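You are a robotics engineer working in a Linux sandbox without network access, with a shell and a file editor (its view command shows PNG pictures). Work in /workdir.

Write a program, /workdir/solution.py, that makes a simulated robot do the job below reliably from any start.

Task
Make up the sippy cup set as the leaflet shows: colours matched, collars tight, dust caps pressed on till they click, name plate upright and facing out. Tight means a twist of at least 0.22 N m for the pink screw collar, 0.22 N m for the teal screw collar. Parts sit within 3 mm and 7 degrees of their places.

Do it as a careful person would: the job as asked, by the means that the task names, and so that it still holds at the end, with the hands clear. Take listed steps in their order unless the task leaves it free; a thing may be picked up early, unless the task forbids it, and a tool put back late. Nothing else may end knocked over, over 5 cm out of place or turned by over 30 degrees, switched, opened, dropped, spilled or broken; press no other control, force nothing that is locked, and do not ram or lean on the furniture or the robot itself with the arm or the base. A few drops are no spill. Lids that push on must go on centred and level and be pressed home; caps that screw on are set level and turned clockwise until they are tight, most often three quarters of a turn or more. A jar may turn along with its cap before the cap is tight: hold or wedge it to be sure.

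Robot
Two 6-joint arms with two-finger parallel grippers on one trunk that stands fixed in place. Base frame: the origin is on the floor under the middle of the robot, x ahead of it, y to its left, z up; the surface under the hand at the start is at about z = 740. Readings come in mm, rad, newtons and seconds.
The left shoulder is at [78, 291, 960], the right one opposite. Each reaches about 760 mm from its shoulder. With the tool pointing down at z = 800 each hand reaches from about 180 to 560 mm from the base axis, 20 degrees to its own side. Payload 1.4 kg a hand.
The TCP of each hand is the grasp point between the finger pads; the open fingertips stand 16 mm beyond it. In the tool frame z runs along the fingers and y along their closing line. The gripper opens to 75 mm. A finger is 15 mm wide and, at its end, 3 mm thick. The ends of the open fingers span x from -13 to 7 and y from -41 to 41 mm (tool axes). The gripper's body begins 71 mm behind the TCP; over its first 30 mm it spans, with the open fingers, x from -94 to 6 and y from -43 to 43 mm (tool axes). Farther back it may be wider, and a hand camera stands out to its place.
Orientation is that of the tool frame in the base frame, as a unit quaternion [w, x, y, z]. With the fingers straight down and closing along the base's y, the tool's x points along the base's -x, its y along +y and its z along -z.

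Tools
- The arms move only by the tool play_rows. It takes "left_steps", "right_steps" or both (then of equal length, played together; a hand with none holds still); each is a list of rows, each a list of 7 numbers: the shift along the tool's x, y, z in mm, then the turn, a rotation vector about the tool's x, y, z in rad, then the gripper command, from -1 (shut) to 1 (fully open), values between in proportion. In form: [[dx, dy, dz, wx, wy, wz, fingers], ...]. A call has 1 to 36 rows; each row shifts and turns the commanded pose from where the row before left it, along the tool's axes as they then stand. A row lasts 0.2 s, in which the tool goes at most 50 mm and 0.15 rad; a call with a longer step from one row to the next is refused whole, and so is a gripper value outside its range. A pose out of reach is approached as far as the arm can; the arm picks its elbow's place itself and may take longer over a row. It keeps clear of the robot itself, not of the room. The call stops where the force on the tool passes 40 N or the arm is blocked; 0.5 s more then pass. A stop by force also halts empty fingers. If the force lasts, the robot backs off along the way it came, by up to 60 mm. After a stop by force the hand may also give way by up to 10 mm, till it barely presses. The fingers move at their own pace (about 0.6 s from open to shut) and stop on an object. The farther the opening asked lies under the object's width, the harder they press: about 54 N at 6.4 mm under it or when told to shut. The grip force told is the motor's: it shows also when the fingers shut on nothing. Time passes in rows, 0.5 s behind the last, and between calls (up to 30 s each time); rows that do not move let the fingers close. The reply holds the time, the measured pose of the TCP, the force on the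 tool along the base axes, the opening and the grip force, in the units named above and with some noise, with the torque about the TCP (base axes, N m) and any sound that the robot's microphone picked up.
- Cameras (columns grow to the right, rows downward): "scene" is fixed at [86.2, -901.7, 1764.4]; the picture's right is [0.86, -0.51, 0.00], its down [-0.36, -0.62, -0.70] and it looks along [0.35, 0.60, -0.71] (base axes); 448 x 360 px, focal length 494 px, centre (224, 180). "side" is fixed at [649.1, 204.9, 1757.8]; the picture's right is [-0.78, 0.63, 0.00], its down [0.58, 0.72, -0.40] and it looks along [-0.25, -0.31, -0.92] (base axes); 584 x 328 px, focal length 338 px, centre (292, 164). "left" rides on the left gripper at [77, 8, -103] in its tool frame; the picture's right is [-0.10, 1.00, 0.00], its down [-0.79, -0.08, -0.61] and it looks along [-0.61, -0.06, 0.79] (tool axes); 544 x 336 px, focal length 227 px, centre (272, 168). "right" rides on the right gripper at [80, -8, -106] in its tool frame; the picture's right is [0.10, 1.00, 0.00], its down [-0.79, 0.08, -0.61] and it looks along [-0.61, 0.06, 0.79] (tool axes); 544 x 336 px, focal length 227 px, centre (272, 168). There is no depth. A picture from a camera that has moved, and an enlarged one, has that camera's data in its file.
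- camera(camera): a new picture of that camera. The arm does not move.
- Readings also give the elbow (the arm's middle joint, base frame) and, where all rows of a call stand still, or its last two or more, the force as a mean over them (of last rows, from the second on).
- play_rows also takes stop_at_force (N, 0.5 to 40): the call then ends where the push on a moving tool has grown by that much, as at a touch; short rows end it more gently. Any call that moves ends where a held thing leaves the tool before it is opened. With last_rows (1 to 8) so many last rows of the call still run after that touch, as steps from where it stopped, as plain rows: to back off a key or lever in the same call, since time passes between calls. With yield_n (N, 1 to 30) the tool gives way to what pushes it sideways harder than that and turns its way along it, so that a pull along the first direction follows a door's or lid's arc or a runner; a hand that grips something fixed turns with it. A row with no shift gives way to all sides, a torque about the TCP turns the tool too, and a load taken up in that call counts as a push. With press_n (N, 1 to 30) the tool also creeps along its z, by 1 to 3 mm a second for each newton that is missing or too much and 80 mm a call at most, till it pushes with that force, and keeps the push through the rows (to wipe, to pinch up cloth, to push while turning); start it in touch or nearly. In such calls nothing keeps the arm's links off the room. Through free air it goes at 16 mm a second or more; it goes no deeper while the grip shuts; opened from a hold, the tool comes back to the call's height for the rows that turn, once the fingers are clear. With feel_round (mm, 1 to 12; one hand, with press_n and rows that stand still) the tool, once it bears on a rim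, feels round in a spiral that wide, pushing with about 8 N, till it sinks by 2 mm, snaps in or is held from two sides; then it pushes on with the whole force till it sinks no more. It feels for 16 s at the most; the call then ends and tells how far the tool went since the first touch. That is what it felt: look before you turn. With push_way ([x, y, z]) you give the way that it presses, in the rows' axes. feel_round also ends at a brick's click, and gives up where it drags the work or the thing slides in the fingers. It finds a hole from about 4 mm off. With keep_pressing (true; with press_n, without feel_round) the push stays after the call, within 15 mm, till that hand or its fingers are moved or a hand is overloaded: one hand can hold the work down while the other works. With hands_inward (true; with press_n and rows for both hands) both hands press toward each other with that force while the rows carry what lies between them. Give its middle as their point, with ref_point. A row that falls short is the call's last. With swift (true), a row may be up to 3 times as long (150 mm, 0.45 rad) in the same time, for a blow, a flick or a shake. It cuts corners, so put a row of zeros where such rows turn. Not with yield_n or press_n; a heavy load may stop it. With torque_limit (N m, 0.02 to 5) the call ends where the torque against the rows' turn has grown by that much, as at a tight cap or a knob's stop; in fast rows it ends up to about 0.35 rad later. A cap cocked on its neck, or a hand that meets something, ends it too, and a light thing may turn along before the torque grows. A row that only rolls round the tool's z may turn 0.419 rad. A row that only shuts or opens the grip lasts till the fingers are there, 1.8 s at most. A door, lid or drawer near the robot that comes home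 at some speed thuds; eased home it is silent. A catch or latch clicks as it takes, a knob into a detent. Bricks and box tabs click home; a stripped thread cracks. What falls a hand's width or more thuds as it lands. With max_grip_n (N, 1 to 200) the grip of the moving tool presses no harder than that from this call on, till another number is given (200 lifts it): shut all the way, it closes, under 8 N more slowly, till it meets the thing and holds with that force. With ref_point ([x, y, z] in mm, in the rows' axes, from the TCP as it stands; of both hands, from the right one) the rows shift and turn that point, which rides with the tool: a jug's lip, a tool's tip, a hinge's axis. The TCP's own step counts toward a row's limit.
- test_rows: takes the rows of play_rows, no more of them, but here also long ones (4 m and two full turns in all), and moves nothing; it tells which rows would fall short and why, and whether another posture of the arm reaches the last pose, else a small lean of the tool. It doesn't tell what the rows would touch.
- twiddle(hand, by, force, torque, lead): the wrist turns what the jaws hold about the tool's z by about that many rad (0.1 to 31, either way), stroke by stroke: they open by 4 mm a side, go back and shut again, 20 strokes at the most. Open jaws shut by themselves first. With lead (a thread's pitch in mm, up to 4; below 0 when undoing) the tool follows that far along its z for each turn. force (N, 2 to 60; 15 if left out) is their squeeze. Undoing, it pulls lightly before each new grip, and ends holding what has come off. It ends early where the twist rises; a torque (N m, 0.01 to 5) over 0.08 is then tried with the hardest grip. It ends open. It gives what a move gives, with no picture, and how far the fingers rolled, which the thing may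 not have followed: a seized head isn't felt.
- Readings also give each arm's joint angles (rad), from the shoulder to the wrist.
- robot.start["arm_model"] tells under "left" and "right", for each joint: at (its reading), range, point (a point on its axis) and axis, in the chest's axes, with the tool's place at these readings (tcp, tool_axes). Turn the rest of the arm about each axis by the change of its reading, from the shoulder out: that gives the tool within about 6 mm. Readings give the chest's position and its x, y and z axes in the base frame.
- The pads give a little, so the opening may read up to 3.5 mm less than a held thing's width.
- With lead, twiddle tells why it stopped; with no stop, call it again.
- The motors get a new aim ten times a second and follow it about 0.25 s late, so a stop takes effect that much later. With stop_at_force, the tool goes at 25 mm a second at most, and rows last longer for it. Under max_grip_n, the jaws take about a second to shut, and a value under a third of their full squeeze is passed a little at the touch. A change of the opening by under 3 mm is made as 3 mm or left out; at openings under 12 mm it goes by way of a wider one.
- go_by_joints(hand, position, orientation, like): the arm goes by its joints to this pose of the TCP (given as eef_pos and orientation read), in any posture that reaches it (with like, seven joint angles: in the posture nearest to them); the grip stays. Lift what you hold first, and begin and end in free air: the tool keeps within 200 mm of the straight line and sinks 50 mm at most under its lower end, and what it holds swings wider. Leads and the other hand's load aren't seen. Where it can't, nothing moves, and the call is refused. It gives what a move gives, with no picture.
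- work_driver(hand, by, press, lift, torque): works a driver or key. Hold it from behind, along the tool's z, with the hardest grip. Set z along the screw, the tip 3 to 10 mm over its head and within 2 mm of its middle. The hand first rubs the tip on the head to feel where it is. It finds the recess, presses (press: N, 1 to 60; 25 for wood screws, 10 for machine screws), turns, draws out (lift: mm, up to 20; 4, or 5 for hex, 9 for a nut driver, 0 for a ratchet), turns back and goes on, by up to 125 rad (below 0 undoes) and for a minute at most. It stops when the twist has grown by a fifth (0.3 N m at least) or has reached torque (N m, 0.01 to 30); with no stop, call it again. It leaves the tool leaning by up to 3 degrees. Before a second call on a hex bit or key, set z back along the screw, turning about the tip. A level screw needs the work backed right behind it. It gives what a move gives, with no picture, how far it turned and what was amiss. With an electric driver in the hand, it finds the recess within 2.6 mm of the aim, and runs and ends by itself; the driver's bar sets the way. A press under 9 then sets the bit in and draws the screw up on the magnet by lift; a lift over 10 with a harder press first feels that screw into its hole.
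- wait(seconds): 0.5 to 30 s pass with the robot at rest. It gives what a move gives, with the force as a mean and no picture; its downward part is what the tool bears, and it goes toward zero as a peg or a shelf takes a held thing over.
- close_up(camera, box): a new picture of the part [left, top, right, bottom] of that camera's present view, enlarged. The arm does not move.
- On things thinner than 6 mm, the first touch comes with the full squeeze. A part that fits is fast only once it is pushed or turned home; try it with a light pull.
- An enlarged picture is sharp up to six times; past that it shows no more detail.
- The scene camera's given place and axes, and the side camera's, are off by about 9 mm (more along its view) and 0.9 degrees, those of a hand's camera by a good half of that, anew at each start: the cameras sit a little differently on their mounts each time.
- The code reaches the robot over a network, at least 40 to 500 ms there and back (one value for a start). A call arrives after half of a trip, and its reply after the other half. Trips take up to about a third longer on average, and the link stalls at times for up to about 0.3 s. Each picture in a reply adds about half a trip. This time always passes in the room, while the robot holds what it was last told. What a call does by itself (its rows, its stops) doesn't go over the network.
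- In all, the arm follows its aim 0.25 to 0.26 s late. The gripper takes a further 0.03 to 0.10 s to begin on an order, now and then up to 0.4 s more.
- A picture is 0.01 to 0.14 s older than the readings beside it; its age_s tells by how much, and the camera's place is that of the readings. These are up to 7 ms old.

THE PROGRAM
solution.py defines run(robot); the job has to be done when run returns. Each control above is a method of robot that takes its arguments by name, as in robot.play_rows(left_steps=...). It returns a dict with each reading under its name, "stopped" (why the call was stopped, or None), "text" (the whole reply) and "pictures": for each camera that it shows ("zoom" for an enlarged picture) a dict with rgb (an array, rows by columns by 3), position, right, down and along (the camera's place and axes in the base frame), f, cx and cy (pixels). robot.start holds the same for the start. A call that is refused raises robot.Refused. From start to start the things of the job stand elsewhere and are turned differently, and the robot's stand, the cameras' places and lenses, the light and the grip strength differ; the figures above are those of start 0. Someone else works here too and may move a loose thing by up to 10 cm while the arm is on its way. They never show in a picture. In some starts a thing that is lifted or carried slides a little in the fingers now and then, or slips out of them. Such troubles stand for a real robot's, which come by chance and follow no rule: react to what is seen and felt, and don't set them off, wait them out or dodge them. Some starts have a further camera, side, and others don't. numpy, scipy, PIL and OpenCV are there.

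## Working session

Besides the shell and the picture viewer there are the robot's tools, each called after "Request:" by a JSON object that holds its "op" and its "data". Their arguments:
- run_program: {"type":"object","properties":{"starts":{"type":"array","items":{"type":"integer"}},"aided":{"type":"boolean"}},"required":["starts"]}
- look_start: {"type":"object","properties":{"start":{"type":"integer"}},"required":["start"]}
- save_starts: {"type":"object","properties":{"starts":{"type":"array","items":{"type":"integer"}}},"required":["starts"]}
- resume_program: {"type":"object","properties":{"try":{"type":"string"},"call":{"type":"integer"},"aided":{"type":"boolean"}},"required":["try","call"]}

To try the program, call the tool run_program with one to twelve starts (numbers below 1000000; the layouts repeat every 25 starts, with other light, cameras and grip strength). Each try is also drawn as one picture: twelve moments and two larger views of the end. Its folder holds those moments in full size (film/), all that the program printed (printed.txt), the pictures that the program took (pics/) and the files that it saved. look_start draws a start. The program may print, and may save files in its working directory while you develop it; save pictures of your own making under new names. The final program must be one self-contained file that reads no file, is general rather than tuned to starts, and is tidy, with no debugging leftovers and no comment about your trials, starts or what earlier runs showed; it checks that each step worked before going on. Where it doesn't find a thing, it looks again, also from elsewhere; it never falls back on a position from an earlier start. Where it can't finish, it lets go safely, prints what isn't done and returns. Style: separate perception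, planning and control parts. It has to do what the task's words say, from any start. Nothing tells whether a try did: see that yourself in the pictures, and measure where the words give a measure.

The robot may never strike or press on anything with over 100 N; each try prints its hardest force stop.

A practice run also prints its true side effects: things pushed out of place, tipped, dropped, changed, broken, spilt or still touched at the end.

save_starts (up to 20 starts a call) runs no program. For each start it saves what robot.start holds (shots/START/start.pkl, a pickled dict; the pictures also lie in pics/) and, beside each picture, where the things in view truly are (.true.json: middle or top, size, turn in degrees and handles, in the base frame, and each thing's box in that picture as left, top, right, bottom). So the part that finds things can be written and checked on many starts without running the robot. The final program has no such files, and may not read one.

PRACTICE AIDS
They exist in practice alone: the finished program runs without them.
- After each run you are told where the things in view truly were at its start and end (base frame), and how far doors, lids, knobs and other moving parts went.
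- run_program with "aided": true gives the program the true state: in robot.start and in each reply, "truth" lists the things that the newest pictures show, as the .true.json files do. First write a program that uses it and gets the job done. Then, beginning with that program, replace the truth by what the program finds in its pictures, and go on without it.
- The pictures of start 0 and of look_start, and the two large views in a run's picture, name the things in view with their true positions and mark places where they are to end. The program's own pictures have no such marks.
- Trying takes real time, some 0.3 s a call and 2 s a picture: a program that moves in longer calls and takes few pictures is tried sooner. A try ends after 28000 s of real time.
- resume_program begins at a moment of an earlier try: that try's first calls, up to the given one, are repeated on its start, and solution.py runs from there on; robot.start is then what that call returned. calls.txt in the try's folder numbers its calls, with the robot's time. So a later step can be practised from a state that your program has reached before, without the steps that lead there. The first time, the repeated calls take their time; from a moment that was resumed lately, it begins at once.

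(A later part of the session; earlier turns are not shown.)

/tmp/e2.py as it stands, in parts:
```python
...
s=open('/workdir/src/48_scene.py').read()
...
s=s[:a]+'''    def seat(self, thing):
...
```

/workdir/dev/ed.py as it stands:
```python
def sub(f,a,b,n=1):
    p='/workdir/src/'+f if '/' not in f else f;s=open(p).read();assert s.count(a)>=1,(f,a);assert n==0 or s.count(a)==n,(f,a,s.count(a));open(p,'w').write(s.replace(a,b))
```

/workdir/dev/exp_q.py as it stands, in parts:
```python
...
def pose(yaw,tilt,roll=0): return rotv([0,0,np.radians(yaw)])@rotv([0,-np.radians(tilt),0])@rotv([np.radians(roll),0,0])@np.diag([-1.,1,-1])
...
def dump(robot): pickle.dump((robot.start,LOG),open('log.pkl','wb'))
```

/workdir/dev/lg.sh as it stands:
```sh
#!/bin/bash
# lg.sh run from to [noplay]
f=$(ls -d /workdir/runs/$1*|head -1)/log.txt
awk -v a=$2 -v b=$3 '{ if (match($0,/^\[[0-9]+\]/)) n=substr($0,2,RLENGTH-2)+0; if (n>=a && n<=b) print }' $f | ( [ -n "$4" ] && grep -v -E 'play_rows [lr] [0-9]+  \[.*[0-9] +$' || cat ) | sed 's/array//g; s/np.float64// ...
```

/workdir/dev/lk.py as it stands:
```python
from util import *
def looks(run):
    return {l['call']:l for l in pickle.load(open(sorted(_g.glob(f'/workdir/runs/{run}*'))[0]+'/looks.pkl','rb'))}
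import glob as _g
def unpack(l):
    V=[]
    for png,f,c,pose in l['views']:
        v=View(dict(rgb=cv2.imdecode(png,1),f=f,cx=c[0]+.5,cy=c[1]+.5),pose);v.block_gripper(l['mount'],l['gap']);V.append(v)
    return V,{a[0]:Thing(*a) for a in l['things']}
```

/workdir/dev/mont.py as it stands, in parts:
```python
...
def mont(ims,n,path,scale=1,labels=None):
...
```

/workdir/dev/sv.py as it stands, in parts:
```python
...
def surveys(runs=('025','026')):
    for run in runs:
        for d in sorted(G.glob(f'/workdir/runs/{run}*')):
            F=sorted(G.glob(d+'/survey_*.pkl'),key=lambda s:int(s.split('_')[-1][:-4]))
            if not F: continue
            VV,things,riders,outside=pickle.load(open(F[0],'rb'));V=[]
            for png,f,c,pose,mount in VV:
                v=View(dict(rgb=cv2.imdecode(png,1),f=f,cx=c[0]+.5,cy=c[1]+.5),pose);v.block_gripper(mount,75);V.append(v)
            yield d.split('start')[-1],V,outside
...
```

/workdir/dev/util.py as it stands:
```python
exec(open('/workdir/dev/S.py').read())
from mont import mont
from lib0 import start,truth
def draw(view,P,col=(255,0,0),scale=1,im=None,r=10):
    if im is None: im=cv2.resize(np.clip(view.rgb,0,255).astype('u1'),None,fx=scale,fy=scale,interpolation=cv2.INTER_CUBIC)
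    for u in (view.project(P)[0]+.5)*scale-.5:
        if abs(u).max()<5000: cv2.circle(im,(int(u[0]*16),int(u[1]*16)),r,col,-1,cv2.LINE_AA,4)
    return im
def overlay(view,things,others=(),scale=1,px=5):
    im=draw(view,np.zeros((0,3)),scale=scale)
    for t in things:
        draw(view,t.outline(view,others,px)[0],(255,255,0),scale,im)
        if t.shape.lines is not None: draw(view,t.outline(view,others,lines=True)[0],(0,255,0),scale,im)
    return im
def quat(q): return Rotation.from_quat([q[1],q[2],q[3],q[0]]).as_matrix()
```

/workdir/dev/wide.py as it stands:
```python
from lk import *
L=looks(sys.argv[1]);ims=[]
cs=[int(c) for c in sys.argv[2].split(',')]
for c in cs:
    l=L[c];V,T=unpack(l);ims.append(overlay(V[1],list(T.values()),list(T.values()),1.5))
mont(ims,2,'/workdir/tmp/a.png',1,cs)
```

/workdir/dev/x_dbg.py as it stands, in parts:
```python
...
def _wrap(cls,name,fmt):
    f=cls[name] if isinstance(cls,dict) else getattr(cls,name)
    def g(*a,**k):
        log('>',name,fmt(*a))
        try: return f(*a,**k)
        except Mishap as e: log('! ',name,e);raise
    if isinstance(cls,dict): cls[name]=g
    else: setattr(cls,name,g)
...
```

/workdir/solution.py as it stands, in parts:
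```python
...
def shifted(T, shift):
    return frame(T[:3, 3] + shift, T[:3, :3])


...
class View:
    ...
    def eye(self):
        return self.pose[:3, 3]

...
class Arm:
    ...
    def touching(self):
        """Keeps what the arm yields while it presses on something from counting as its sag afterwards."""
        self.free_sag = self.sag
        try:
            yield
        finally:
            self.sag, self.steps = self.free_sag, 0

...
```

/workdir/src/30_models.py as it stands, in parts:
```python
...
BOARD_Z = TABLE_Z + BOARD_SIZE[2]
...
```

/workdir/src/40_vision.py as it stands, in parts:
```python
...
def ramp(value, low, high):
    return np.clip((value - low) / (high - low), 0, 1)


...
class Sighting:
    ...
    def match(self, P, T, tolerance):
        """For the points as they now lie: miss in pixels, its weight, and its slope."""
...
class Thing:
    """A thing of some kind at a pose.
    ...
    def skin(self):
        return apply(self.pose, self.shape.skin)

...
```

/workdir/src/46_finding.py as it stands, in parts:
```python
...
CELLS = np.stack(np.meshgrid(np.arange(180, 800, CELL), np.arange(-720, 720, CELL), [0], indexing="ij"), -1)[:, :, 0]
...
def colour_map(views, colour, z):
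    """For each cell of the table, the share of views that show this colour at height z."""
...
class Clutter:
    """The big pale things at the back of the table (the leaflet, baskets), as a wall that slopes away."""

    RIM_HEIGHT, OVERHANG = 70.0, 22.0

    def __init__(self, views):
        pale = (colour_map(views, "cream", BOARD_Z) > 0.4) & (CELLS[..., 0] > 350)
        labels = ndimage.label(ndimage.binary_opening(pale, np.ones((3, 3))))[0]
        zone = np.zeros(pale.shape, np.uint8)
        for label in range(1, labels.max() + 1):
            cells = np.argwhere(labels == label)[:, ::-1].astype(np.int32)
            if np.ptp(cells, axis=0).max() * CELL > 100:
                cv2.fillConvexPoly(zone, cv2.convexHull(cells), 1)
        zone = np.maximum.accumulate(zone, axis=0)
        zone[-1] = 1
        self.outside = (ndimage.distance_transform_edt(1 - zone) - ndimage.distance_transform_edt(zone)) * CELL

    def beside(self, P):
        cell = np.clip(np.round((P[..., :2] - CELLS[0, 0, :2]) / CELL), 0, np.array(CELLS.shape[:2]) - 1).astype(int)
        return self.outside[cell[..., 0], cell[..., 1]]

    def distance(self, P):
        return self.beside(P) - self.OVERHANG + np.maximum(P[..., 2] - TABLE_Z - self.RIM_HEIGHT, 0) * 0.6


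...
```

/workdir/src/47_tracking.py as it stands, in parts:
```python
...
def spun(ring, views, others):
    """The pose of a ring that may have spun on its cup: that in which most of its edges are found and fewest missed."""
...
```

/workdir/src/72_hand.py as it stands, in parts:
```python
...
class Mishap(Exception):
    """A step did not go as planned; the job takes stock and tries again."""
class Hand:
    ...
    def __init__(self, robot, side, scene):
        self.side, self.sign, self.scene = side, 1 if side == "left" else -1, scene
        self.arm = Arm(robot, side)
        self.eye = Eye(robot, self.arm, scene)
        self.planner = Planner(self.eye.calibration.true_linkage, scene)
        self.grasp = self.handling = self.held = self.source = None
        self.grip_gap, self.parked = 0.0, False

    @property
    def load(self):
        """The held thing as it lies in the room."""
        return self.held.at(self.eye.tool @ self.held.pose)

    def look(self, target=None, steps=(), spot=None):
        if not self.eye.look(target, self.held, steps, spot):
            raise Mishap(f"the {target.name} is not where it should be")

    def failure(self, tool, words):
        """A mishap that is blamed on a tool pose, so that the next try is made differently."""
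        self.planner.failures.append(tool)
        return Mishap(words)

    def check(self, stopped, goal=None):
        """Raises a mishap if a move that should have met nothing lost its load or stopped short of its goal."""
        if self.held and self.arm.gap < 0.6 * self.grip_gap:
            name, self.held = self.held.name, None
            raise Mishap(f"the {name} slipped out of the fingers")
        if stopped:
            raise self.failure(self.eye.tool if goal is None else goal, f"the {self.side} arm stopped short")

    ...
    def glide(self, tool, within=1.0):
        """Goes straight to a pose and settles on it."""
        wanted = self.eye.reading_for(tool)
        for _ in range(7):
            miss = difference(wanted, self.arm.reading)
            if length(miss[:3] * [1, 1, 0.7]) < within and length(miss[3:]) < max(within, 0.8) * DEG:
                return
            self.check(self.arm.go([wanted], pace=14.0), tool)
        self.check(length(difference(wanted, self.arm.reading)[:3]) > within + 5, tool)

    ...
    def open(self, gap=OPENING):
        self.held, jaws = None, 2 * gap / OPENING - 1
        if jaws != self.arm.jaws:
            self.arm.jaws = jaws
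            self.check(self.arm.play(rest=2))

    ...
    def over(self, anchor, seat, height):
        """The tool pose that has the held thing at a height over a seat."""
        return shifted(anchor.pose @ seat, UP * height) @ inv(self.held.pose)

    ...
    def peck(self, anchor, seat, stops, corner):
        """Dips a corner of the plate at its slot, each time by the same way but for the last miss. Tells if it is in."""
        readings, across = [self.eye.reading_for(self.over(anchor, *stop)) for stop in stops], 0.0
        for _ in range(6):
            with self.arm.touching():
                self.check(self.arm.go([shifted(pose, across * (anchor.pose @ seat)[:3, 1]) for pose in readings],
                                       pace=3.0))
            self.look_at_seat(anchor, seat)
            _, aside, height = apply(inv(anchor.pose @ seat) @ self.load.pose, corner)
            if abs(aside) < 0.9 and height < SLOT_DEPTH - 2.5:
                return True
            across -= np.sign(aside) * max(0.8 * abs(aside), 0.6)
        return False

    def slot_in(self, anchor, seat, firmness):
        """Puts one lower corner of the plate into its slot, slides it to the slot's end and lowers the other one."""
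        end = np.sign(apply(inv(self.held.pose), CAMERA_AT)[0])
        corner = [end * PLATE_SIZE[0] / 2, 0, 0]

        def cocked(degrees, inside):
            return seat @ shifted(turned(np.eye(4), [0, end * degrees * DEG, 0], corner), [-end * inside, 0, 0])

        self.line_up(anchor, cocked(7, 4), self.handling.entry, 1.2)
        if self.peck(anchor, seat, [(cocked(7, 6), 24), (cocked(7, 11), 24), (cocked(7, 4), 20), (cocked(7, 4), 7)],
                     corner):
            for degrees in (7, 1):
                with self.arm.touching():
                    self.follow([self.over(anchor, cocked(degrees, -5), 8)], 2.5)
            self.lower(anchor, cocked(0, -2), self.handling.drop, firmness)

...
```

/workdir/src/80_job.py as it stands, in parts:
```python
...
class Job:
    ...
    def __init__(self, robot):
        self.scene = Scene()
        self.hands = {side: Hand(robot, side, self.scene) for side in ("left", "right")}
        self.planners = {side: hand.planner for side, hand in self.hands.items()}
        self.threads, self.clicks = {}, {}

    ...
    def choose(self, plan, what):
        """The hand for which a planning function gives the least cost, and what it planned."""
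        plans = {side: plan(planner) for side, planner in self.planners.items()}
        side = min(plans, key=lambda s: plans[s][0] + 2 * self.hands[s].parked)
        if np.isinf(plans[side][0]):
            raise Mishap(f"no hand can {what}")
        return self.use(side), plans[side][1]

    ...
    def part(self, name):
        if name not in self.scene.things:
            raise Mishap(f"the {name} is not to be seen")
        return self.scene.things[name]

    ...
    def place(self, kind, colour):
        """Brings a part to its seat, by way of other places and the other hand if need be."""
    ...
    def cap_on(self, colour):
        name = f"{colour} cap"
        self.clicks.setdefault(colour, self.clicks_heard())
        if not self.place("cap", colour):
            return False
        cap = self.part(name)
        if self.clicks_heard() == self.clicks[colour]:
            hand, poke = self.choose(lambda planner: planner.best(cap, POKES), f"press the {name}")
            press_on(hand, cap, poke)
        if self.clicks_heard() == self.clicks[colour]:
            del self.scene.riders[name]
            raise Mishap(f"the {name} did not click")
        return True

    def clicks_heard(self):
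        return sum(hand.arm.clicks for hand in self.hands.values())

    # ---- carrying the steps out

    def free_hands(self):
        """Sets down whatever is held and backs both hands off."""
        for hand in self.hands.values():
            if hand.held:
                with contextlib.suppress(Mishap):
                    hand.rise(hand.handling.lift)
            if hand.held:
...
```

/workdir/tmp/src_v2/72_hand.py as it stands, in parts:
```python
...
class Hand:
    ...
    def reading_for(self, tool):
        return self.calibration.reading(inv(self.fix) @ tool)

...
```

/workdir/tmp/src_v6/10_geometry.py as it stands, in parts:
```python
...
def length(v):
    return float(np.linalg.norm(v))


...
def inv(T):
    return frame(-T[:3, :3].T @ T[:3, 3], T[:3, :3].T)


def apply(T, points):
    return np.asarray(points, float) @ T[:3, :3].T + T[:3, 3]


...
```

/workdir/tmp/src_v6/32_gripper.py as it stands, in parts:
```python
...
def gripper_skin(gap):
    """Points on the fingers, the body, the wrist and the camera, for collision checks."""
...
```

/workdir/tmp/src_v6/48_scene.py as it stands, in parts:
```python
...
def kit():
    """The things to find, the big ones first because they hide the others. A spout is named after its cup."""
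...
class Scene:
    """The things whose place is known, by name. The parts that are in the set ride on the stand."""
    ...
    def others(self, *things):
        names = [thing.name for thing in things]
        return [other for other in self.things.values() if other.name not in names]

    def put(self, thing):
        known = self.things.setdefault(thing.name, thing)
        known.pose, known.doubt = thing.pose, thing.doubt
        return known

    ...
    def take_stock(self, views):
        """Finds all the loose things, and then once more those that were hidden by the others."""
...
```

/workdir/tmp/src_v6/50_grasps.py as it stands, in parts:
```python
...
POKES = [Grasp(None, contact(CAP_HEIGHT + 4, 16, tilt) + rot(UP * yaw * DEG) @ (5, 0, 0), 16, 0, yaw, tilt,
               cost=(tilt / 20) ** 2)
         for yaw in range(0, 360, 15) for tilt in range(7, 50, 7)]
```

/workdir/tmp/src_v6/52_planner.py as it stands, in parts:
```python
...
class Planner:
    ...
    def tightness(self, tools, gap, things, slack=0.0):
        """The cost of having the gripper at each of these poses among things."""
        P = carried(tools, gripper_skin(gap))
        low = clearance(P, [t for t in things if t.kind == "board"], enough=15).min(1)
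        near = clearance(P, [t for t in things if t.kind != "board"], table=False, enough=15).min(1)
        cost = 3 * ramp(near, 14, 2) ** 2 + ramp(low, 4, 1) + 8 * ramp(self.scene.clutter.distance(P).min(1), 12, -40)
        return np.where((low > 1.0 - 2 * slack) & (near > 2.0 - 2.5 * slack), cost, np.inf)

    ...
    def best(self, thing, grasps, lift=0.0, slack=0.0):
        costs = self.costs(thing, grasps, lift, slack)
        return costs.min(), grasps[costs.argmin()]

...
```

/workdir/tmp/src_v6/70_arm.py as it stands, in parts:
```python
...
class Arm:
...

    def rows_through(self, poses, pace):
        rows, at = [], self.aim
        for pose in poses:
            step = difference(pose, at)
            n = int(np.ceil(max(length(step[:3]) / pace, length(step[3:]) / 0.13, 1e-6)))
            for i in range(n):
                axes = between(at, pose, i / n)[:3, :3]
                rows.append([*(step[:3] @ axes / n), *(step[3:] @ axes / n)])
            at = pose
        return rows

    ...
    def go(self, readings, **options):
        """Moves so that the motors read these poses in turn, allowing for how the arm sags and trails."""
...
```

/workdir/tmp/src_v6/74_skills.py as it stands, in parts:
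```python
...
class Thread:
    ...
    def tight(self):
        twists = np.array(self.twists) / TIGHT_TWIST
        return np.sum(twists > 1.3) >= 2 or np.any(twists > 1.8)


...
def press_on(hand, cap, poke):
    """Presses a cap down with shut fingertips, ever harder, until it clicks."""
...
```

View /workdir/tmp/a.png

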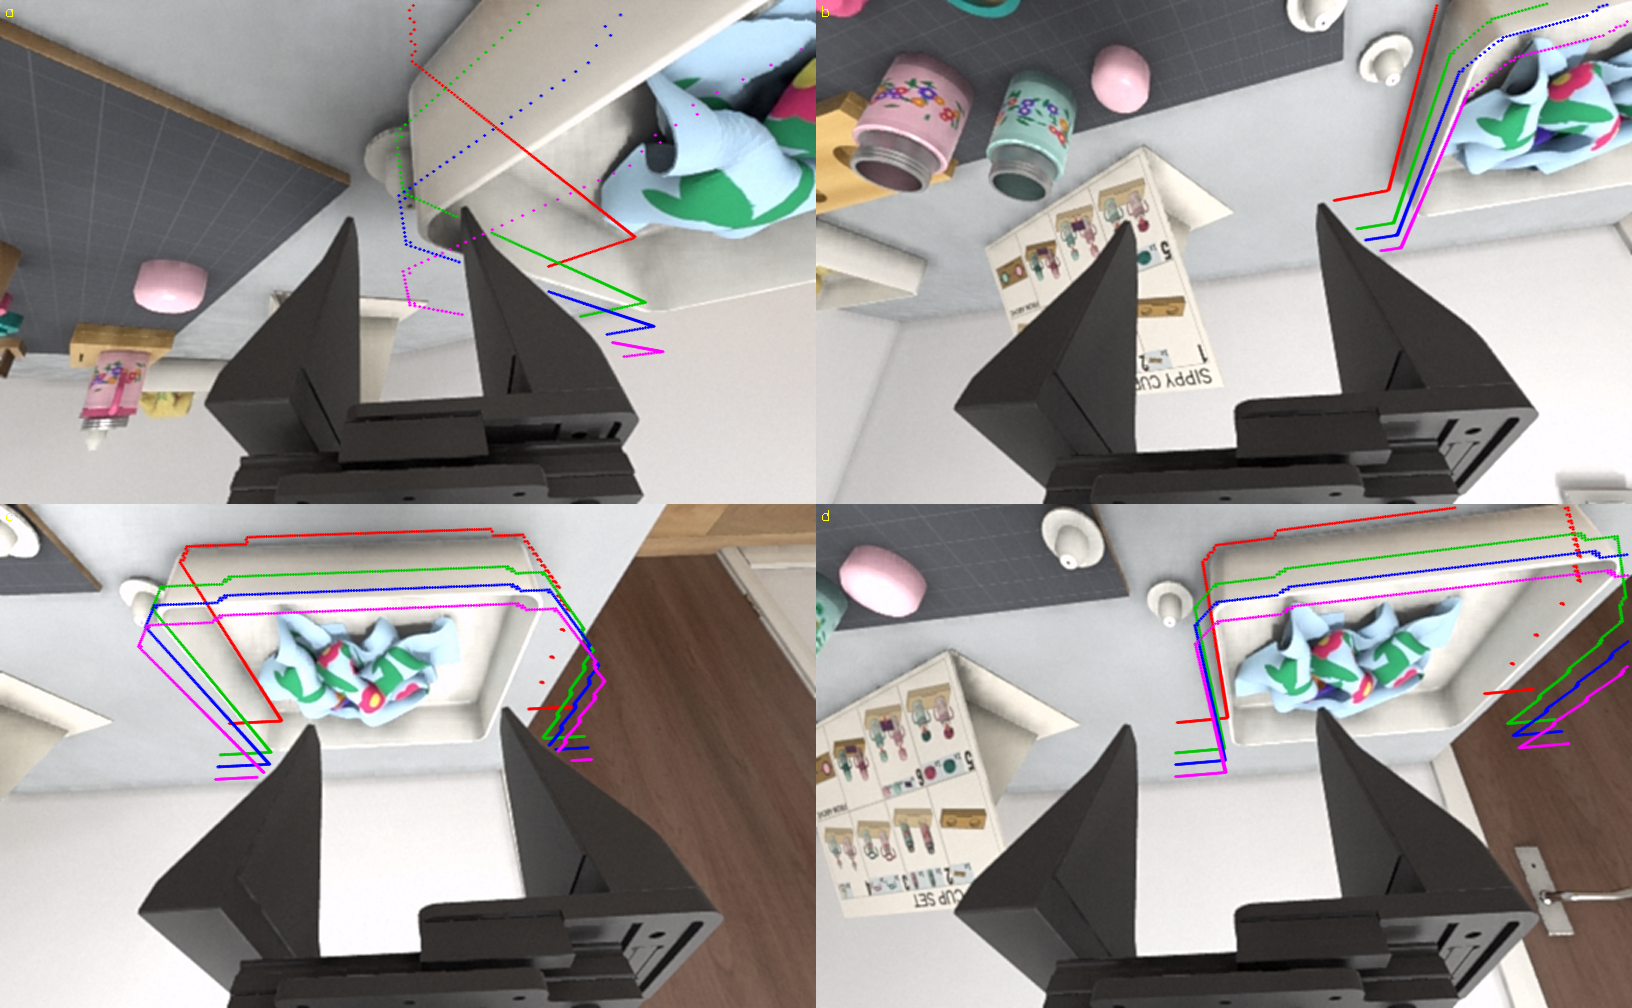

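```bash
cd /workdir; cat > /tmp/e.py <<'EOF'
from ed import sub
sub('46_finding.py','"""The big pale things at','"""The big cream things at')
sub('46_finding.py','RIM_HEIGHT, OVERHANG = 70.0, 22.0','RIM_HEIGHT, MARGIN = 85.0, 4.0')
sub('46_finding.py','self.OVERHANG','self.MARGIN')
sub('46_finding.py','''        pale = (colour_map(views, "cream", BOARD_Z) > 0.4) & (CELLS[..., 0] > 350)
        labels = ndimage.label(ndimage.binary_opening(pale, np.ones((3, 3))))[0]
        zone = np.zeros(pale.shape, np.uint8)''','''        cream = (colour_map(views, "cream", BOARD_Z) > 0.4) & (CELLS[..., 0] > 350)
        labels = ndimage.label(ndimage.binary_opening(cream, np.ones((3, 3))))[0]
        zone = np.zeros(cream.shape, np.uint8)''')
sub('52_planner.py','''        cost = 3 * ramp(near, 14, 2) ** 2 + ramp(low, 4, 1) + 8 * ramp(self.scene.clutter.distance(P).min(1), 12, -40)
''','''        back = self.scene.clutter.distance(P).min(1)
        cost = 3 * ramp(near, 14, 2) ** 2 + ramp(low, 4, 1) + 20 * ramp(back, 14, -16) ** 2
''')
sub('80_job.py','''        name = f"{colour} cap"
        self.clicks.setdefault(colour, self.clicks_heard())
        if not self.place("cap", colour):
            return False
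        cap = self.part(name)
        if self.clicks_heard() == self.clicks[colour]:
            hand, poke = self.choose(lambda planner: planner.best(cap, POKES), f"press the {name}")
            press_on(hand, cap, poke)
        if self.clicks_heard() == self.clicks[colour]:
            del self.scene.riders[name]
            raise Mishap(f"the {name} did not click")
        return True

    def clicks_heard(self):
        return sum(hand.arm.clicks for hand in self.hands.values())
''','''        name = f"{colour} cap"
        with self.listening(name):
            if not self.place("cap", colour):
                return False
        if name not in self.clicked:
            cap = self.part(name)
            hand, poke = self.choose(lambda planner: planner.best(cap, POKES), f"press the {name}")
            with self.listening(name):
                press_on(hand, cap, poke)
        if name not in self.clicked:
            del self.scene.riders[name]
            raise Mishap(f"the {name} did not click")
        return True

    @contextlib.contextmanager
    def listening(self, name):
        """Notes a part as clicked home if a click is heard meanwhile."""
        before = [hand.arm.clicks for hand in self.hands.values()]
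        try:
            yield
        finally:
            if before != [hand.arm.clicks for hand in self.hands.values()]:
                self.clicked.add(name)
''')
sub('80_job.py','self.threads, self.clicks = {}, {}','self.threads, self.clicked = {}, set()')
EOF
dev/py /tmp/e.py; cat dev/t_plan.py; cat dev/t_find3.py; grep -h -o 'heard:.*' runs/02[56]*/log.txt | cut -c1-60 | sort | uniq -c
```

```text
from t_h import *
st=start(0);chest=frame(st['chest position'],np.array(st['chest axes']).T)
def world(n):
    views,board=cached(n);sc=Scene();sc.clutter=Clutter(views)
    sc.things={a[0]:Thing(*a) for a in pickle.load(open('/workdir/tmp/world_%d.pkl'%n,'rb'))}
    if 'plate' not in sc.things: sc.put(Thing('plate','plate',board.pose@frame(HOLDER_AT),colour='purple'))
    return sc
def linkage(s,run):
    import glob
    if not run: return Linkage(st['arm_model'][s],chest)
    r=glob.glob('/workdir/runs/%s*'%run)[0];s0=pickle.load(open(r+'/start.pkl','rb'));f=max(glob.glob(r+'/state_*'),key=lambda f:int(f.split('_')[-1][:-4]));h=pickle.load(open(f,'rb'))['hands'][s]
    c=Calibration(Linkage(s0['arm_model'][s],frame(s0['chest position'],np.array(s0['chest axes']).T)),h['told']);c.mount=h['mount'];c.sights=h['sights'];c.fit_offsets();return c.true_linkage
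def dry(sc,run=None):
    PL={s:Planner(linkage(s,run),sc) for s in('left','right')};S=sc.things['stand'].pose;o='';t0=time.time()
    for nm in ['teal cup','pink cup','teal ring','pink ring','teal spout','pink spout','teal collar','pink collar','plate','teal cap','pink cap']:
        if nm not in sc.things: o+=' | %s MISSING'%nm;continue
        t=sc.things[nm];k=t.kind
        g=S@frame((0,SLOT_Y,SLOT_FLOOR)) if k=='plate' else S@frame((*WELLS[nm[:4]],WELL_FLOOR+{'cup':0,'ring':40.5,'spout':104.3,'collar':105.5,'cap':116}[k]))
        o+=' | '+nm[0]+nm[5:8]+' '
        for i in range(4):
            m=plan_move(t,g,sc,PL)
            if m is None: o+='NONE';break
            f=m.grasp.family;o+=m.side[0]+str(f[1])+('s%d'%f[2] if f[2] else '')+('R' if f[3] else '')+('' if m.final else ',');t.pose=m.pose
            if m.final: break
        t.pose=g
        if k=='collar':
            c,(gr,a)=PL['right'].turn(t,-STROKE);o+=' T%.0f/%s c%.0f'%(-a/DEG,gr and gr.family[1],c);t.pose=shifted(g,-5.5*UP)
            r=sc.things.get(nm[:4]+' ring')
            if r:
                p=r.pose;w=[]
                for a in(-85,-45,-10,45,85):
                    r.pose=turned(p,-UP*a*DEG);c,(gr,b)=PL['right'].turn(r,a*DEG);w.append('%.0f'%(b/DEG))
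                r.pose=p;o+=' R'+'/'.join(w)+' v%.0f'%PL['right'].viewpoint(r)[0]
        if k=='cap': c,gr=PL['right'].best(t,POKES);o+=' P%s c%.0f'%(gr.family[1],c)
        if k=='plate': o+=' v%.0f'%PL['right'].viewpoint(t,t.pose[:3,1])[0]
    return o+' T%.0f'%(time.time()-t0)
if __name__=='__main__':
    for n in NS[int(sys.argv[1])::2]: print(n,dry(world(n),sys.argv[2] if len(sys.argv)>2 else None),flush=True)
from t_h import *
NM={'stand':'stand','block':'block','cup':'sippy cup','ring':'ring','spout':'spout','collar':'collar','cap':'dust cap','plate':'plate'}
def compare(sc,n):
    T=truth(n%25);b=[t['centre'] for t in T if 'board' in t['name']] or [[493,-125]]
    W=level_frame(*b[0][:2],749,-90*DEG)@inv(sc.things['board'].pose);o=''
    for th in kit():
        k,c=th.kind,th.colour
        if th.name not in sc.things: o+=f' | {th.name} NONE';continue
        t=sc.things[th.name];m=apply(W,apply(t.pose,[0,0,27]) if k=='ring' else t.middle)
        e=min(((length(m-x['centre']),x.get('tilt',0)) for x in T if NM[k] in x['name'] and 'leaf' not in x['name'] and (c[-4:] not in('pink','teal') or c[-4:] in x['name'])),default=(-1,0))
        if e[0]>3 or abs(lean(t.pose)/DEG-e[1])>5: o+=f' | {th.name} e{e[0]:.0f} t{lean(t.pose)/DEG:.0f}/{e[1]}'
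    return o+' plate %s'%(round(heading(sc.things['plate'].pose)/DEG) if 'plate' in sc.things else None)
if __name__=='__main__':
  for n in NS[int(sys.argv[1])::2]:
    views,board=cached(n);t0=time.time();sc=Scene();sc.put(board);sc.clutter=Clutter(views);sc.take_stock(views)
    print(n,compare(sc,n),'T%.0f'%(time.time()-t0),flush=True)
    pickle.dump([(t.name,t.kind,t.pose,t.doubt,t.colour) for t in sc.others()],open('/workdir/tmp/world_%d.pkl'%n,'wb'))
     38 heard: snap
      2 heard: snap stops so far: 1, the hardest at 41 N
      1 heard: thud stops so far: 1, the hardest at 40 N
```

```bash
cd /workdir; cat > dev/t_force.py <<'EOF'
import glob,re,numpy as np,collections
R=collections.defaultdict(list)
for d in sorted(glob.glob('/workdir/runs/026*')):
    ctx='';prev=None
    for l in open(d+'/log.txt'):
        m=re.match(r'\[(\d+)\] > (\w+)',l)
        if m: 
            if m[2] in('screw','press_on','swivel'): top=m[2]
            if m[2]=='withdraw': top=''
            ctx=m[2]
        if 'STEP' in l: top='';step=l.split()[2]
        if 'max_grip_n' in l: ctx='gripped'
        m=re.match(r'\[(\d+)\] +play_rows (\w) (\d+).*F \[(.*?)\] M \[(.*?)\]',l)
        if m:
            F=np.array(m[4].split(),float);M=np.array(m[5].split(','),float)
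            R[(ctx,top if ctx in('gripped','travel') and top in ('screw','press_on') else '', 'plate' if step=='plate' and ctx=='line_up' else '')].append((np.linalg.norm(F),np.linalg.norm(M),F[2],d[-3:],m[1]))
for k,v in R.items():
    a=np.array([x[:3] for x in v]);print(k,len(v),'F',np.percentile(a[:,0],[50,99,100]).round(1),'M',np.percentile(a[:,1],[50,99,100]).round(2),[(x[3],x[4],round(x[0]),round(x[1],2)) for x in sorted(v,key=lambda x:-x[0]-30*x[1])[:6]])
EOF
dev/py t_force.py | sed 's/np.float64//g; s/[(),'"'"']//g'
```

```text
travel   2123 F [ 3.9 11.4 37.6] M [0.06 0.14 1.57] [148 283 38 1.53 148 282 33 1.29 149 285 16 1.55 149 283 15 1.57 149 284 16 1.52 149 282 15 1.55]
gripped   550 F [ 3.4 10.5 13.7] M [0.06 0.14 0.82] [149 286 13 0.82 151 42 14 0.09 149 1277 11 0.14 144 43 12 0.06 144 985 8 0.19 141 803 10 0.08]
line_up   1129 F [ 3.9  9.5 12.6] M [0.05 0.11 0.13] [142 175 13 0.06 141 377 11 0.1 149 635 11 0.08 145 816 11 0.1 151 177 11 0.08 151 1112 10 0.11]
lower   1635 F [ 2.6 10.4 25.4] M [0.06 0.29 0.54] [140 819 25 0.44 142 1351 24 0.47 142 928 20 0.54 142 1350 18 0.53 151 1018 18 0.45 151 1017 15 0.48]
withdraw   755 F [ 2.9  9.5 11.4] M [0.06 0.14 0.4 ] [143 793 7 0.32 142 1554 4 0.4 142 1653 11 0.14 142 861 10 0.12 140 851 3 0.34 142 195 10 0.09]
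approach   101 F [ 1.5  8.2 12. ] M [0.04 0.09 0.1 ] [141 1008 12 0.06 144 1212 8 0.09 145 1280 8 0.03 151 1159 8 0.03 148 1083 7 0.05 147 1039 6 0.06]
travel screw  633 F [ 4.4 11.9 12.7] M [0.06 0.12 0.15] [141 542 12 0.14 145 874 13 0.13 144 823 12 0.15 146 770 13 0.11 144 786 12 0.11 142 807 12 0.11]
gripped screw  2364 F [12.7 29.8 32.2] M [0.21 0.66 1.05] [141 752 27 1.05 141 753 27 1.05 141 784 32 0.9 141 751 27 1.05 140 711 31 0.92 141 783 30 0.93]
line_up  plate 584 F [ 4.2 10.4 12.8] M [0.06 0.36 0.47] [141 883 11 0.47 140 816 13 0.35 142 920 10 0.42 141 884 10 0.4 145 1163 10 0.39 142 1347 10 0.39]
inspect   24 F [3.4 7.6 7.7] M [0.04 0.08 0.08] [145 1371 8 0.05 144 1274 6 0.06 142 1556 6 0.07 146 1122 6 0.08 146 963 6 0.05 142 1721 7 0.01]
travel press_on  311 F [ 8.  25.4 29.8] M [0.07 0.34 0.44] [141 1005 27 0.31 145 1368 30 0.21 140 1006 25 0.36 141 1087 25 0.32 140 1004 20 0.44 140 1005 22 0.36]
survey   3 F [ 4.4 13.7 13.9] M [0.07 0.45 0.46] [148 247 14 0.46 148 287 4 0.07 148 320 1 0.04]
```

```bash
cd /workdir; W=170 dev/lg.sh 026_start149 270 300; dev/py wide.py 026_start149 276,280 2>&1 | tail -1
```

```text
[270] r 10 [234.6 -429.8 1002.6] F [3 -1.9 1.2] M [-0.01 -0.02 0.07] gap 75.1 0.1 
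[270] > approach 'left' 'pink ring' 122 42 0 0 [419.3 435.3 745.8] 59
[270] > travel 'left' [466.9 388.9 827.1]
[271] l 14 [476.1 391.3 821 ] F [-7.6 0 0.8] M [-0.02 0.0 0.03] gap 75.1 0.0 
[272] l 2 [477.7 393.9 820.1] F [-5.3 -0.8 0.7] M [-0.03 0.02 0.08] gap 75.1 0.1 
[274] look l dtool [1.6 -3.6 -3.2] | pink ring 0.49 [2.1 1.9 -0.7 4.2 -2.4 -3.6] [421.5 437.2 745.2]
[275] l 4 [470.3 408.9 786.8] F [9 -0.2 -2.2] M [-0.07 0.05 0.04] gap 75.1 0.0 
[276] l 2 [469.8 408.1 788.9] F [5.4 -1.3 -1.6] M [-0.06 0.01 0.06] gap 75.1 0.0 
[278] look l dtool [0.1 1.6 -2 ] | pink ring 0.51 [0.2 -0.1 -1.4 -0 0.4 0.2] [421.7 437.2 743.8]
[279] l 2 [470.5 411.9 781.4] F [2.3 -2 3.4] M [-0.33 -0.33 -0.14] gap 75.1 0.2 
[280] l 2 [470.1 412.2 780.7] F [-5.9 -3.8 7.1] M [-0.47 -0.48 -0.2] gap 74.7 0.0 
[281] l 2 [469.9 412.6 780.2] F [3.7 -3.6 11.2] M [-0.79 -0.71 -0.21] gap 74.7 0.0 
[282] l 2 [469.8 412.4 779.3] F [0.8 -2.9 14.7] M [-1.2 -0.95 -0.22] gap 74.7 0.0 
[283] l 2 [469.7 412.7 779.2] F [3.1 -3.8 14.4] M [-1.26 -0.91 -0.22] gap 74.7 0.1 
[284] l 2 [469.7 412.7 779.2] F [2.8 -3.4 15.7] M [-1.22 -0.88 -0.22] gap 74.7 0.1 
[285] l 2 [469.8 412.9 779.1] F [-4.9 -3.8 15.1] M [-1.15 -1.01 -0.25] gap 74.7 0.0 
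[286] l 3 {'max_grip_n': 18} [467.9 409.7 776.3] F [3.1 -6.3 11.2] M [-0.6 -0.49 -0.28] gap 57.4 14.7 
[287] l 4 [467.4 413 798 ] F [5.8 -0.2 -2.5] M [-0.09 -0.04 -0.01] gap 57.4 14.2 
[288] l 2 [467.1 412.4 808.2] F [0.5 0.1 -2.6] M [-0.02 -0.03 0.0] gap 57.4 14.5 
[290] look l dtool [0.2 -0.3 -0.6] | held 0.49 [2 1.2 1.8 -0.6 -0.8 1.8]
[290] > set_down 'block 2' [412  134.2 752 ]
[290] > travel 'left' [413.6 140.8 846.3]
[291] l 34 [423.9 144.7 851.8] F [0.4 1.1 1 ] M [0.07 0.03 0.02] gap 57.4 14.3 
[292] l 2 [421.9 144 846 ] F [2.5 0.2 -0.3] M [0.05 0.04 0.02] gap 57.4 14.2 
[292] > line_up 32 1.5
[294] look l dtool [-1.8 0.9 1.5] | block 2 0.49 [0.7 1.3 -0.1 -0 -0 0 ] [412.8 135.5 749 ] | held 0.54 [0.1 0.2 -0.1 0 0 0.3]
[295] l 2 [427.1 143.7 845.9] F [-5.2 0.1 -0.4] M [0.07 -0.08 0.02] gap 57.4 14.4 
[296] l 2 [426.6 144.1 846 ] F [2.4 -1 0.3] M [0.05 -0.03 0.03] gap 57.4 14.4 
[297] l 2 [424.2 144 845.3] F [5.3 -0.2 -1 ] M [0.02 0.01 -0.02] gap 57.4 14.0 
[299] look l dtool [-0.2 -1 -0.4] | block 2 0.48 [-0 0.2 -0.1 -0 -0 0 ] [412.7 135.6 748.9] | held 0.53 [0.1 0.1 -0.1 0.1 0 0.1]
[300] l 2 [424.5 145.2 845.2] F [0.7 0.1 -1.6] M [0.11 -0.01 0.0] gap 57.4 13.9 
KeyError: 276
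```

```bash
cd /workdir; cat > /tmp/t.py <<'EOF'
from lk import *
L=looks('026_start149');l=L[278];V,T=unpack(l);tool=V[1].pose@inv(l['mount']);print(tool)
for t in T.values():
    d=t.distance(apply(tool,gripper_skin(75))).min()
    if d<60: 
        P=apply(inv(tool),t.skin);print(t.name,t.pose[:3,3],round(d,1),'top in tool',apply(inv(tool),t.pose@np.array([0,0,t.shape.skin[:,2].max(),1]))[:3] if 0 else apply(inv(tool)@t.pose,[0,0,t.shape.skin[:,2].max()]))
mont([overlay(V[1],list(T.values()),list(T.values()),1.5),overlay(unpack(L[274])[0][1],list(T.values()),list(T.values()),1.5)],2,'/workdir/tmp/a.png',1,[278,274])
EOF
dev/py /tmp/t.py; grep -E 'find|strayed' runs/026_start149/log.txt | cut -c1-140 | head -40
```

```text
[[ -0.97   0.24  -0.09 459.5 ]
 [  0.17   0.85   0.49 401.56]
 [  0.2    0.46  -0.87 791.  ]
 [  0.     0.     0.     1.  ]]
board [475. -20. 749.] 22.8 top in tool [ -91.9  -368.85 -185.06]
block 1 [412.42 281.98 749.02] 29.7 top in tool [  27.57 -107.96  -65.17]
pink ring [421.66 437.17 743.81] 5.1 top in tool [-2.68 -0.54 21.53]
pink spout [520.94 331.29 749.02] 10.1 top in tool [-72.48 -47.91 -34.71]
[26] find stand [ 523.9 -220.3  752.4] 1 was None
[26] find block 1 [412.7 281.9 749. ] 0 was None
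[26] find block 2 [410.9 133.7 755. ] 2 was None
[26] find teal cup [498.2  68.1 749. ] 0 was None
[26] find pink cup [505.9 -31.7 749. ] 0 was None
[26] find teal ring [410.6 138.7 748.3] 10 was None
[26] find pink ring [408.6 355.1 745. ] 5 was None
[26] find teal collar [404.4 -65.6 752.3] 2 was None
[26] find pink collar [407.5  27.  755.2] 1 was None
[26] find teal cap [ 379.6 -190.4  752.2] 8 was None
[26] find pink cap [533.2 155.  749. ] 0 was None
[26] find teal spout [619.  287.6 740. ] 0 was None
[26] find pink spout [521.  331.3 749. ] 0 was None
[26] find plate [ 404.9 -290.2  749. ] 1 was None
[29] MISHAP(no) strayed teal ring
[55] find teal ring [411.9 134.4 751.7] 2 was [410.6 138.7 748.3]
[58] MISHAP(no) strayed teal collar
[58] MISHAP(no) strayed pink collar
[84] find teal ring [410.7 134.7 756.3] 1 was [411.9 134.4 751.7]
[269] find block 2 [412.  134.2 749. ] 0 was [411.6 133.8 752.6]
[269] find pink ring [419.3 435.3 745.8] 59 was [408.7 354.9 744.6]
[564] MISHAP(no) strayed teal cap
```

```bash
cd /workdir; cat > /tmp/e.py <<'EOF'
from ed import sub
sub('70_arm.py','''    def rows_through(''','''    @property
    def is_bumping(self):
        """Whether the arm feels more than its own friction can account for."""
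        return length(self.force) > 24 or length(self.moment) > 0.6

    def rows_through(''')
sub('72_hand.py','self.check(self.arm.go([wanted], pace=14.0), tool)','self.check(self.arm.go([wanted], pace=14.0) or self.arm.is_bumping, tool)')
EOF
dev/py /tmp/e.py; (dev/py t_find3.py 0 > tmp/f0.txt & dev/py t_find3.py 1 > tmp/f1.txt; wait); cat tmp/f0.txt tmp/f1.txt | sort -n | cut -c1-150;  (dev/py t_plan.py 0 026_start148 > tmp/p0.txt & dev/py t_plan.py 1 026_start148 > tmp/p1.txt; wait); cat tmp/p0.txt tmp/p1.txt | sort -n | cut -c1-330
```

```text
1  plate -92 T28
8  plate -89 T29
9  | block 2 e307 t0/0 | pink cap e1 t5/0 plate -89 T32
15  plate -90 T30
103  plate -90 T33
104  | block 2 e150 t2/0 plate -93 T32
105  | stand e5 t0/0 | teal cap e3 t11/0 plate -90 T32
107  plate -92 T31
114  | teal ring e6 t2/0 | teal cap e2 t11/0 plate -91 T31
118  plate -90 T31
122  plate -90 T24
1  | tcup r35 | pcup r28 | trin r28 | prin l0,r28 | tspo l35,r28 | pspo l63 | tcol r28 T150/28 c3 R-85/-45/-10/45/85 v2 | pcol r28 T122/28 c5 R-85/-45/-10/45/85 v2 | p r20 v3 | tcap r21 P21 c2 | pcap r42 P21 c3 T35
8  | tcup r28 | pcup r28 | trin r28 | prin r35 | tspo r49 | pspo r28 | tcol r28 T150/14 c2 R-85/-45/-10/45/85 v2 | pcol r28 T150/21 c2 R-85/-45/-10/45/85 v2 | p r20 v5 | tcap r28 P14 c2 | pcap r28 P21 c2 T18
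9  | tcup l125s10,r63s-10 | pcup r42 | trin r28 | prin l28,r49 | tspo l28,r28 | pspo r35 | tcol r28 T122/28 c5 R-85/-45/-10/45/85 v2 | pcol r28 T122/28 c5 R-85/-45/-10/45/85 v2 | p r20 v3 | tcap r28 P28 c3 | pcap r35 P28 c3 T49
15  | tcup r28 | pcup r28 | trin r28 | prin l80R,r28 | tspo r35 | pspo r35 | tcol r28 T150/14 c2 R-85/-45/-10/45/85 v2 | pcol r28 T150/7 c2 R-85/-45/-10/45/85 v2 | p r20 v3 | tcap r28 P21 c2 | pcap r28 P14 c2 T38
103  | tcup r49 | pcup r49 | trin r42 | prin l49 | tspo l28,r28 | pspo l49 | tcol r28 T131/28 c4 R-85/-45/-10/45/85 v2 | pcol r35 T103/35 c6 R-85/-45/-10/45/85 v2 | p r20 v3 | tcap r28 P28 c3 | pcap l49 P28 c3 T35
104  | tcup r35 | pcup r28 | trin r28 | prin l49,r28 | tspo l35,r28 | pspo l35,r28 | tcol r28 T131/28 c4 R-85/-45/-10/45/85 v2 | pcol r28 T131/28 c4 R-85/-45/-10/45/85 v2 | p r20 v3 | tcap r21 P21 c2 | pcap r28 P21 c2 T30
105  | tcup r35 | pcup r35 | trin r35 | prin l80R,l49 | tspo l28,r28 | pspo l49 | tcol r28 T131/28 c4 R-85/-45/-10/45/85 v2 | pcol r28 T112/35 c6 R-85/-45/-10/45/85 v2 | p r20 v3 | tcap r28 P21 c2 | pcap l49 P28 c3 T63
107  | tcup r21 | pcup r28 | trin r28 | prin l28,r28 | tspo l28,r28 | pspo l28,r28 | tcol r28 T150/21 c3 R-85/-45/-10/45/85 v2 | pcol r28 T150/21 c2 R-85/-45/-10/45/85 v2 | p r20 v3 | tcap r28 P21 c2 | pcap r28 P21 c2 T36
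114  | tcup l104s10,r-42 | pcup r28 | trin r28 | prin l7,r28 | tspo r35 | pspo l35,r28 | tcol r28 T150/28 c3 R-85/-45/-10/45/85 v2 | pcol r28 T150/28 c4 R-85/-45/-10/45/85 v2 | p r20 v3 | tcap r28 P21 c2 | pcap r49 P21 c2 T53
118  | tcup r28 | pcup r28 | trin r28 | prin r28 | tspo l35,r28 | pspo r56 | tcol r28 T131/28 c4 R-85/-45/-10/45/85 v2 | pcol r28 T150/21 c2 R-85/-45/-10/45/85 v2 | p r20 v3 | tcap r28 P21 c2 | pcap r28 P21 c2 T24
122  | tcup r28 | pcup r28 | trin r28 | prin r49s12 | tspo r28 | pspo r42 | tcol r28 T150/21 c3 R-85/-45/-10/45/85 v2 | pcol r28 T150/14 c3 R-85/-45/-10/45/85 v2 | p r20 v3 | tcap r28 P21 c2 | pcap r28 P21 c2 T30
```

```bash
cd /workdir; cat > dev/t_find4.py <<'EOF'
from sv import *
import re
for i,(n,V,out) in enumerate(surveys()):
    if i%2!=int(sys.argv[1]): continue
    d=G.glob(f'/workdir/runs/02[56]_start{n}')[0];f=sorted(G.glob(d+'/survey_*.pkl'),key=lambda s:int(s.split('_')[-1][:-4]))[0]
    things=pickle.load(open(f,'rb'))[1];sc=Scene();sc.put(Thing(*things[0]));sc.clutter=Clutter(V);sc.take_stock(V);c=f.split('_')[-1][:-4]
    old={m[1]:np.array(m[2].split(),float) for m in re.finditer(r'\[%s\] find (.*?) \[(.*?)\]'%c,open(d+'/log.txt').read())}
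    o=''
    for t in kit():
        a=sc.things.get(t.name);b=old.get(t.name)
        if a is None or b is None: o+=f' | {t.name} new {a and a.pose[:3,3].round()} old {b}'
        elif min(length(a.pose[:3,3]-v) for k,v in old.items() if k==t.name or t.kind in('spout','block') and t.kind in k)>4: o+=f' | {t.name} {a.pose[:3,3].round()} old {b}'
    print(n,o,flush=True)
    pickle.dump(([(t.name,t.kind,t.pose,t.doubt,t.colour) for t in sc.others()],sc.clutter.outside),open('/workdir/tmp/world2_%s.pkl'%n,'wb'))
EOF
(dev/py t_find4.py 0 > tmp/f0.txt & dev/py t_find4.py 1 > tmp/f1.txt; wait); cat tmp/f0.txt tmp/f1.txt | sort -n | cut -c1-250
```

```text
127  | teal cap [ 382. -189.  755.] old [ 384.6 -193.6  749. ]
128 
129 
130 
131 
132 
133 
134 
135 
136 
137  | teal cap [ 364. -530.  748.] old [ 359.1 -527.6  746.4]
138 
139 
140 
141 
142 
143 
144 
145 
146 
147 
148 
149 
151 
```

```bash
cd /workdir; cat > dev/t_twist.py <<'EOF'
import glob,re,sys
for d in sorted(glob.glob('/workdir/runs/%s*'%sys.argv[1])):
    cur=None;out={}
    for l in open(d+'/log.txt'):
        if 'STEP screw_on' in l: cur=l.split()[-1];out.setdefault(cur,[])
        if '> screw' in l: out[cur].append('|')
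        m=re.search(r'twist (\d+) (\S+) run (\S+) *(\w*)',l)
        if m: out[cur].append((int(m[1]),float(m[2])-float(m[3]),m[4]))
    for c,v in out.items():
        t=[x for x in v if x!='|']
        if t:
            sn=next((x[0] for x in t if x[2]),0)
            print(d[-3:],c[0],'strokes',v.count('|'),'snug',sn,'end',t[-1][0],' '.join(x if x=='|' else '%.2f'%x[1] for x in v[-9:]).replace('0.','.'),'maxrun %.2f'%max([x[1] for x in t if x[0]<480] or [0]))
EOF
dev/py t_twist.py 026
```

```text
138 t strokes 5 snug 590 end 620 .14 .29 .22 | .15 .18 .21 .27 .30 maxrun 0.06
138 p strokes 5 snug 630 end 658 .07 .12 .27 .17 .28 .15 .26 .31 .41 maxrun 0.06
140 t strokes 4 snug 560 end 572 -.02 -.03 .02 .03 .09 .17 .27 .32 .30 maxrun 0.07
140 p strokes 4 snug 560 end 588 .08 .14 .26 .28 .26 .29 .29 .29 .35 maxrun 0.06
141 t strokes 5 snug 603 end 623 -.01 .06 .05 .16 .22 .24 .20 .37 .35 maxrun 0.08
141 p strokes 5 snug 552 end 590 .23 | .11 .20 .23 .15 .20 .23 .36 maxrun 0.12
142 t strokes 5 snug 567 end 587 -.01 .06 .12 .19 .24 .19 .22 .34 .45 maxrun 0.08
142 p strokes 5 snug 622 end 642 .05 .06 .09 .10 .19 .05 .14 .26 .40 maxrun 0.05
143 t strokes 4 snug 560 end 584 .03 .12 .16 .25 .24 .23 .37 .27 .35 maxrun 0.06
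143 p strokes 4 snug 560 end 572 -.03 -.03 -.02 .02 .09 .16 .19 .31 .37 maxrun 0.09
144 t strokes 5 snug 565 end 581 | -.04 -.06 .04 .17 .25 .31 .28 .36 maxrun 0.07
144 p strokes 5 snug 565 end 577 .05 | -.01 -.05 .13 .20 .27 .34 .33 maxrun 0.08
145 t strokes 6 snug 629 end 645 .12 .06 | .02 .09 .14 .27 .36 .37 maxrun 0.06
145 p strokes 5 snug 577 end 601 .11 .08 .16 .21 .24 .23 .19 .30 .29 maxrun 0.07
146 t strokes 5 snug 555 end 563 .02 .01 -.04 | -.02 -.01 .14 .34 .35 maxrun 0.04
146 p strokes 6 snug 586 end 598 .04 -.03 .03 .11 .08 .18 .14 .33 .32 maxrun 0.06
147 t strokes 4 snug 560 end 576 -.03 .01 -.03 .11 .14 .20 .30 .24 .29 maxrun 0.06
147 p strokes 5 snug 630 end 666 .18 .34 .07 .08 .20 .23 .24 .28 .40 maxrun 0.06
148 t strokes 5 snug 565 end 585 -.08 .02 .11 .14 .27 .24 .25 .34 .40 maxrun 0.04
148 p strokes 4 snug 570 end 590 .03 .07 .08 .20 .21 .25 .19 .30 .40 maxrun 0.04
149 t strokes 6 snug 624 end 640 .11 .09 .12 .13 .08 -.02 .13 .36 .33 maxrun 0.06
149 p strokes 6 snug 601 end 621 .08 | .06 .15 .27 .32 .28 .25 .41 maxrun 0.07
151 t strokes 5 snug 571 end 596 .17 .10 | .18 .21 .25 .20 .30 .34 maxrun 0.08
151 p strokes 5 snug 577 end 601 .08 .12 .16 .10 .24 .28 .25 .33 .31 maxrun 0.06
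```

```bash
cd /workdir; cat > /tmp/e.py <<'EOF'
from ed import sub
sub('74_skills.py','np.sum(twists > 1.3) >= 2 or np.any(twists > 1.8)','np.sum(twists > 1.3) >= 3 or np.any(twists > 2.0)')
sub('72_hand.py','''        """Dips a corner of the plate at its slot, each time by the same way but for the last miss. Tells if it is in."""
        readings, across = [self.eye.reading_for(self.over(anchor, *stop)) for stop in stops], 0.0
        for _ in range(6):
            with self.arm.touching():
                self.check(self.arm.go([shifted(pose, across * (anchor.pose @ seat)[:3, 1]) for pose in readings],
                                       pace=3.0))
''','''        """Dips the plate's corner at its slot, each time by the same way less the last miss. Tells if it went in."""
        readings = [self.eye.reading_for(self.over(anchor, *stop)) for stop in stops]
        for _ in range(6):
            with self.arm.touching():
                self.check(self.arm.go(readings, pace=3.0))
''')
sub('72_hand.py','''            across -= np.sign(aside) * max(0.8 * abs(aside), 0.6)
''','''            mend = -np.sign(aside) * max(0.8 * abs(aside), 0.6) * (anchor.pose @ seat)[:3, 1]
            readings = [shifted(reading, mend) for reading in readings]
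''')
sub('72_hand.py','''        if self.peck(anchor, seat, [(cocked(7, 6), 24), (cocked(7, 11), 24), (cocked(7, 4), 20), (cocked(7, 4), 7)],
                     corner):
''','''        stops = (cocked(7, 4), 24), (cocked(7, 10), 24), (cocked(7, 4), 20), (cocked(7, 4), 7)
        if self.peck(anchor, seat, stops, corner):
''')
sub('/workdir/dev/x_dbg.py','''_wrap(Hand,'withdraw\'''','''_wrap(Hand,'peck',lambda *a:'')
_wrap(Hand,'withdraw\'''')
EOF
dev/py /tmp/e.py; awk 'length>120{print FILENAME": "FNR}' src/*.py; python3 dev/build.py 99; python3 -m pyflakes solution.py 2>&1 | head; cp -r src tmp/src_v7; python3 dev/build.py 99 dev/x_dbg.py; sed -n '/def peck/,/def set_down/p' src/72_hand.py
```

```text
2542 lines
python3.13: No module named pyflakes
2680 lines
    def peck(self, anchor, seat, stops, corner):
        """Dips the plate's corner at its slot, each time by the same way less the last miss. Tells if it went in."""
        readings = [self.eye.reading_for(self.over(anchor, *stop)) for stop in stops]
        for _ in range(6):
            with self.arm.touching():
                self.check(self.arm.go(readings, pace=3.0))
            self.look_at_seat(anchor, seat)
            _, aside, height = apply(inv(anchor.pose @ seat) @ self.load.pose, corner)
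            if abs(aside) < 0.9 and height < SLOT_DEPTH - 2.5:
                return True
            mend = -np.sign(aside) * max(0.8 * abs(aside), 0.6) * (anchor.pose @ seat)[:3, 1]
            readings = [shifted(reading, mend) for reading in readings]
        return False

    def slot_in(self, anchor, seat, firmness):
        """Puts one lower corner of the plate into its slot, slides it to the slot's end and lowers the other one."""
        end = np.sign(apply(inv(self.held.pose), CAMERA_AT)[0])
        corner = [end * PLATE_SIZE[0] / 2, 0, 0]

        def cocked(degrees, inside):
            return seat @ shifted(turned(np.eye(4), [0, end * degrees * DEG, 0], corner), [-end * inside, 0, 0])

        self.line_up(anchor, cocked(7, 4), self.handling.entry, 1.2)
        stops = (cocked(7, 4), 24), (cocked(7, 10), 24), (cocked(7, 4), 20), (cocked(7, 4), 7)
        if self.peck(anchor, seat, stops, corner):
            for degrees in (7, 1):
                with self.arm.touching():
                    self.follow([self.over(anchor, cocked(degrees, -5), 8)], 2.5)
            self.lower(anchor, cocked(0, -2), self.handling.drop, firmness)

    def set_down(self, anchor, seat):
```

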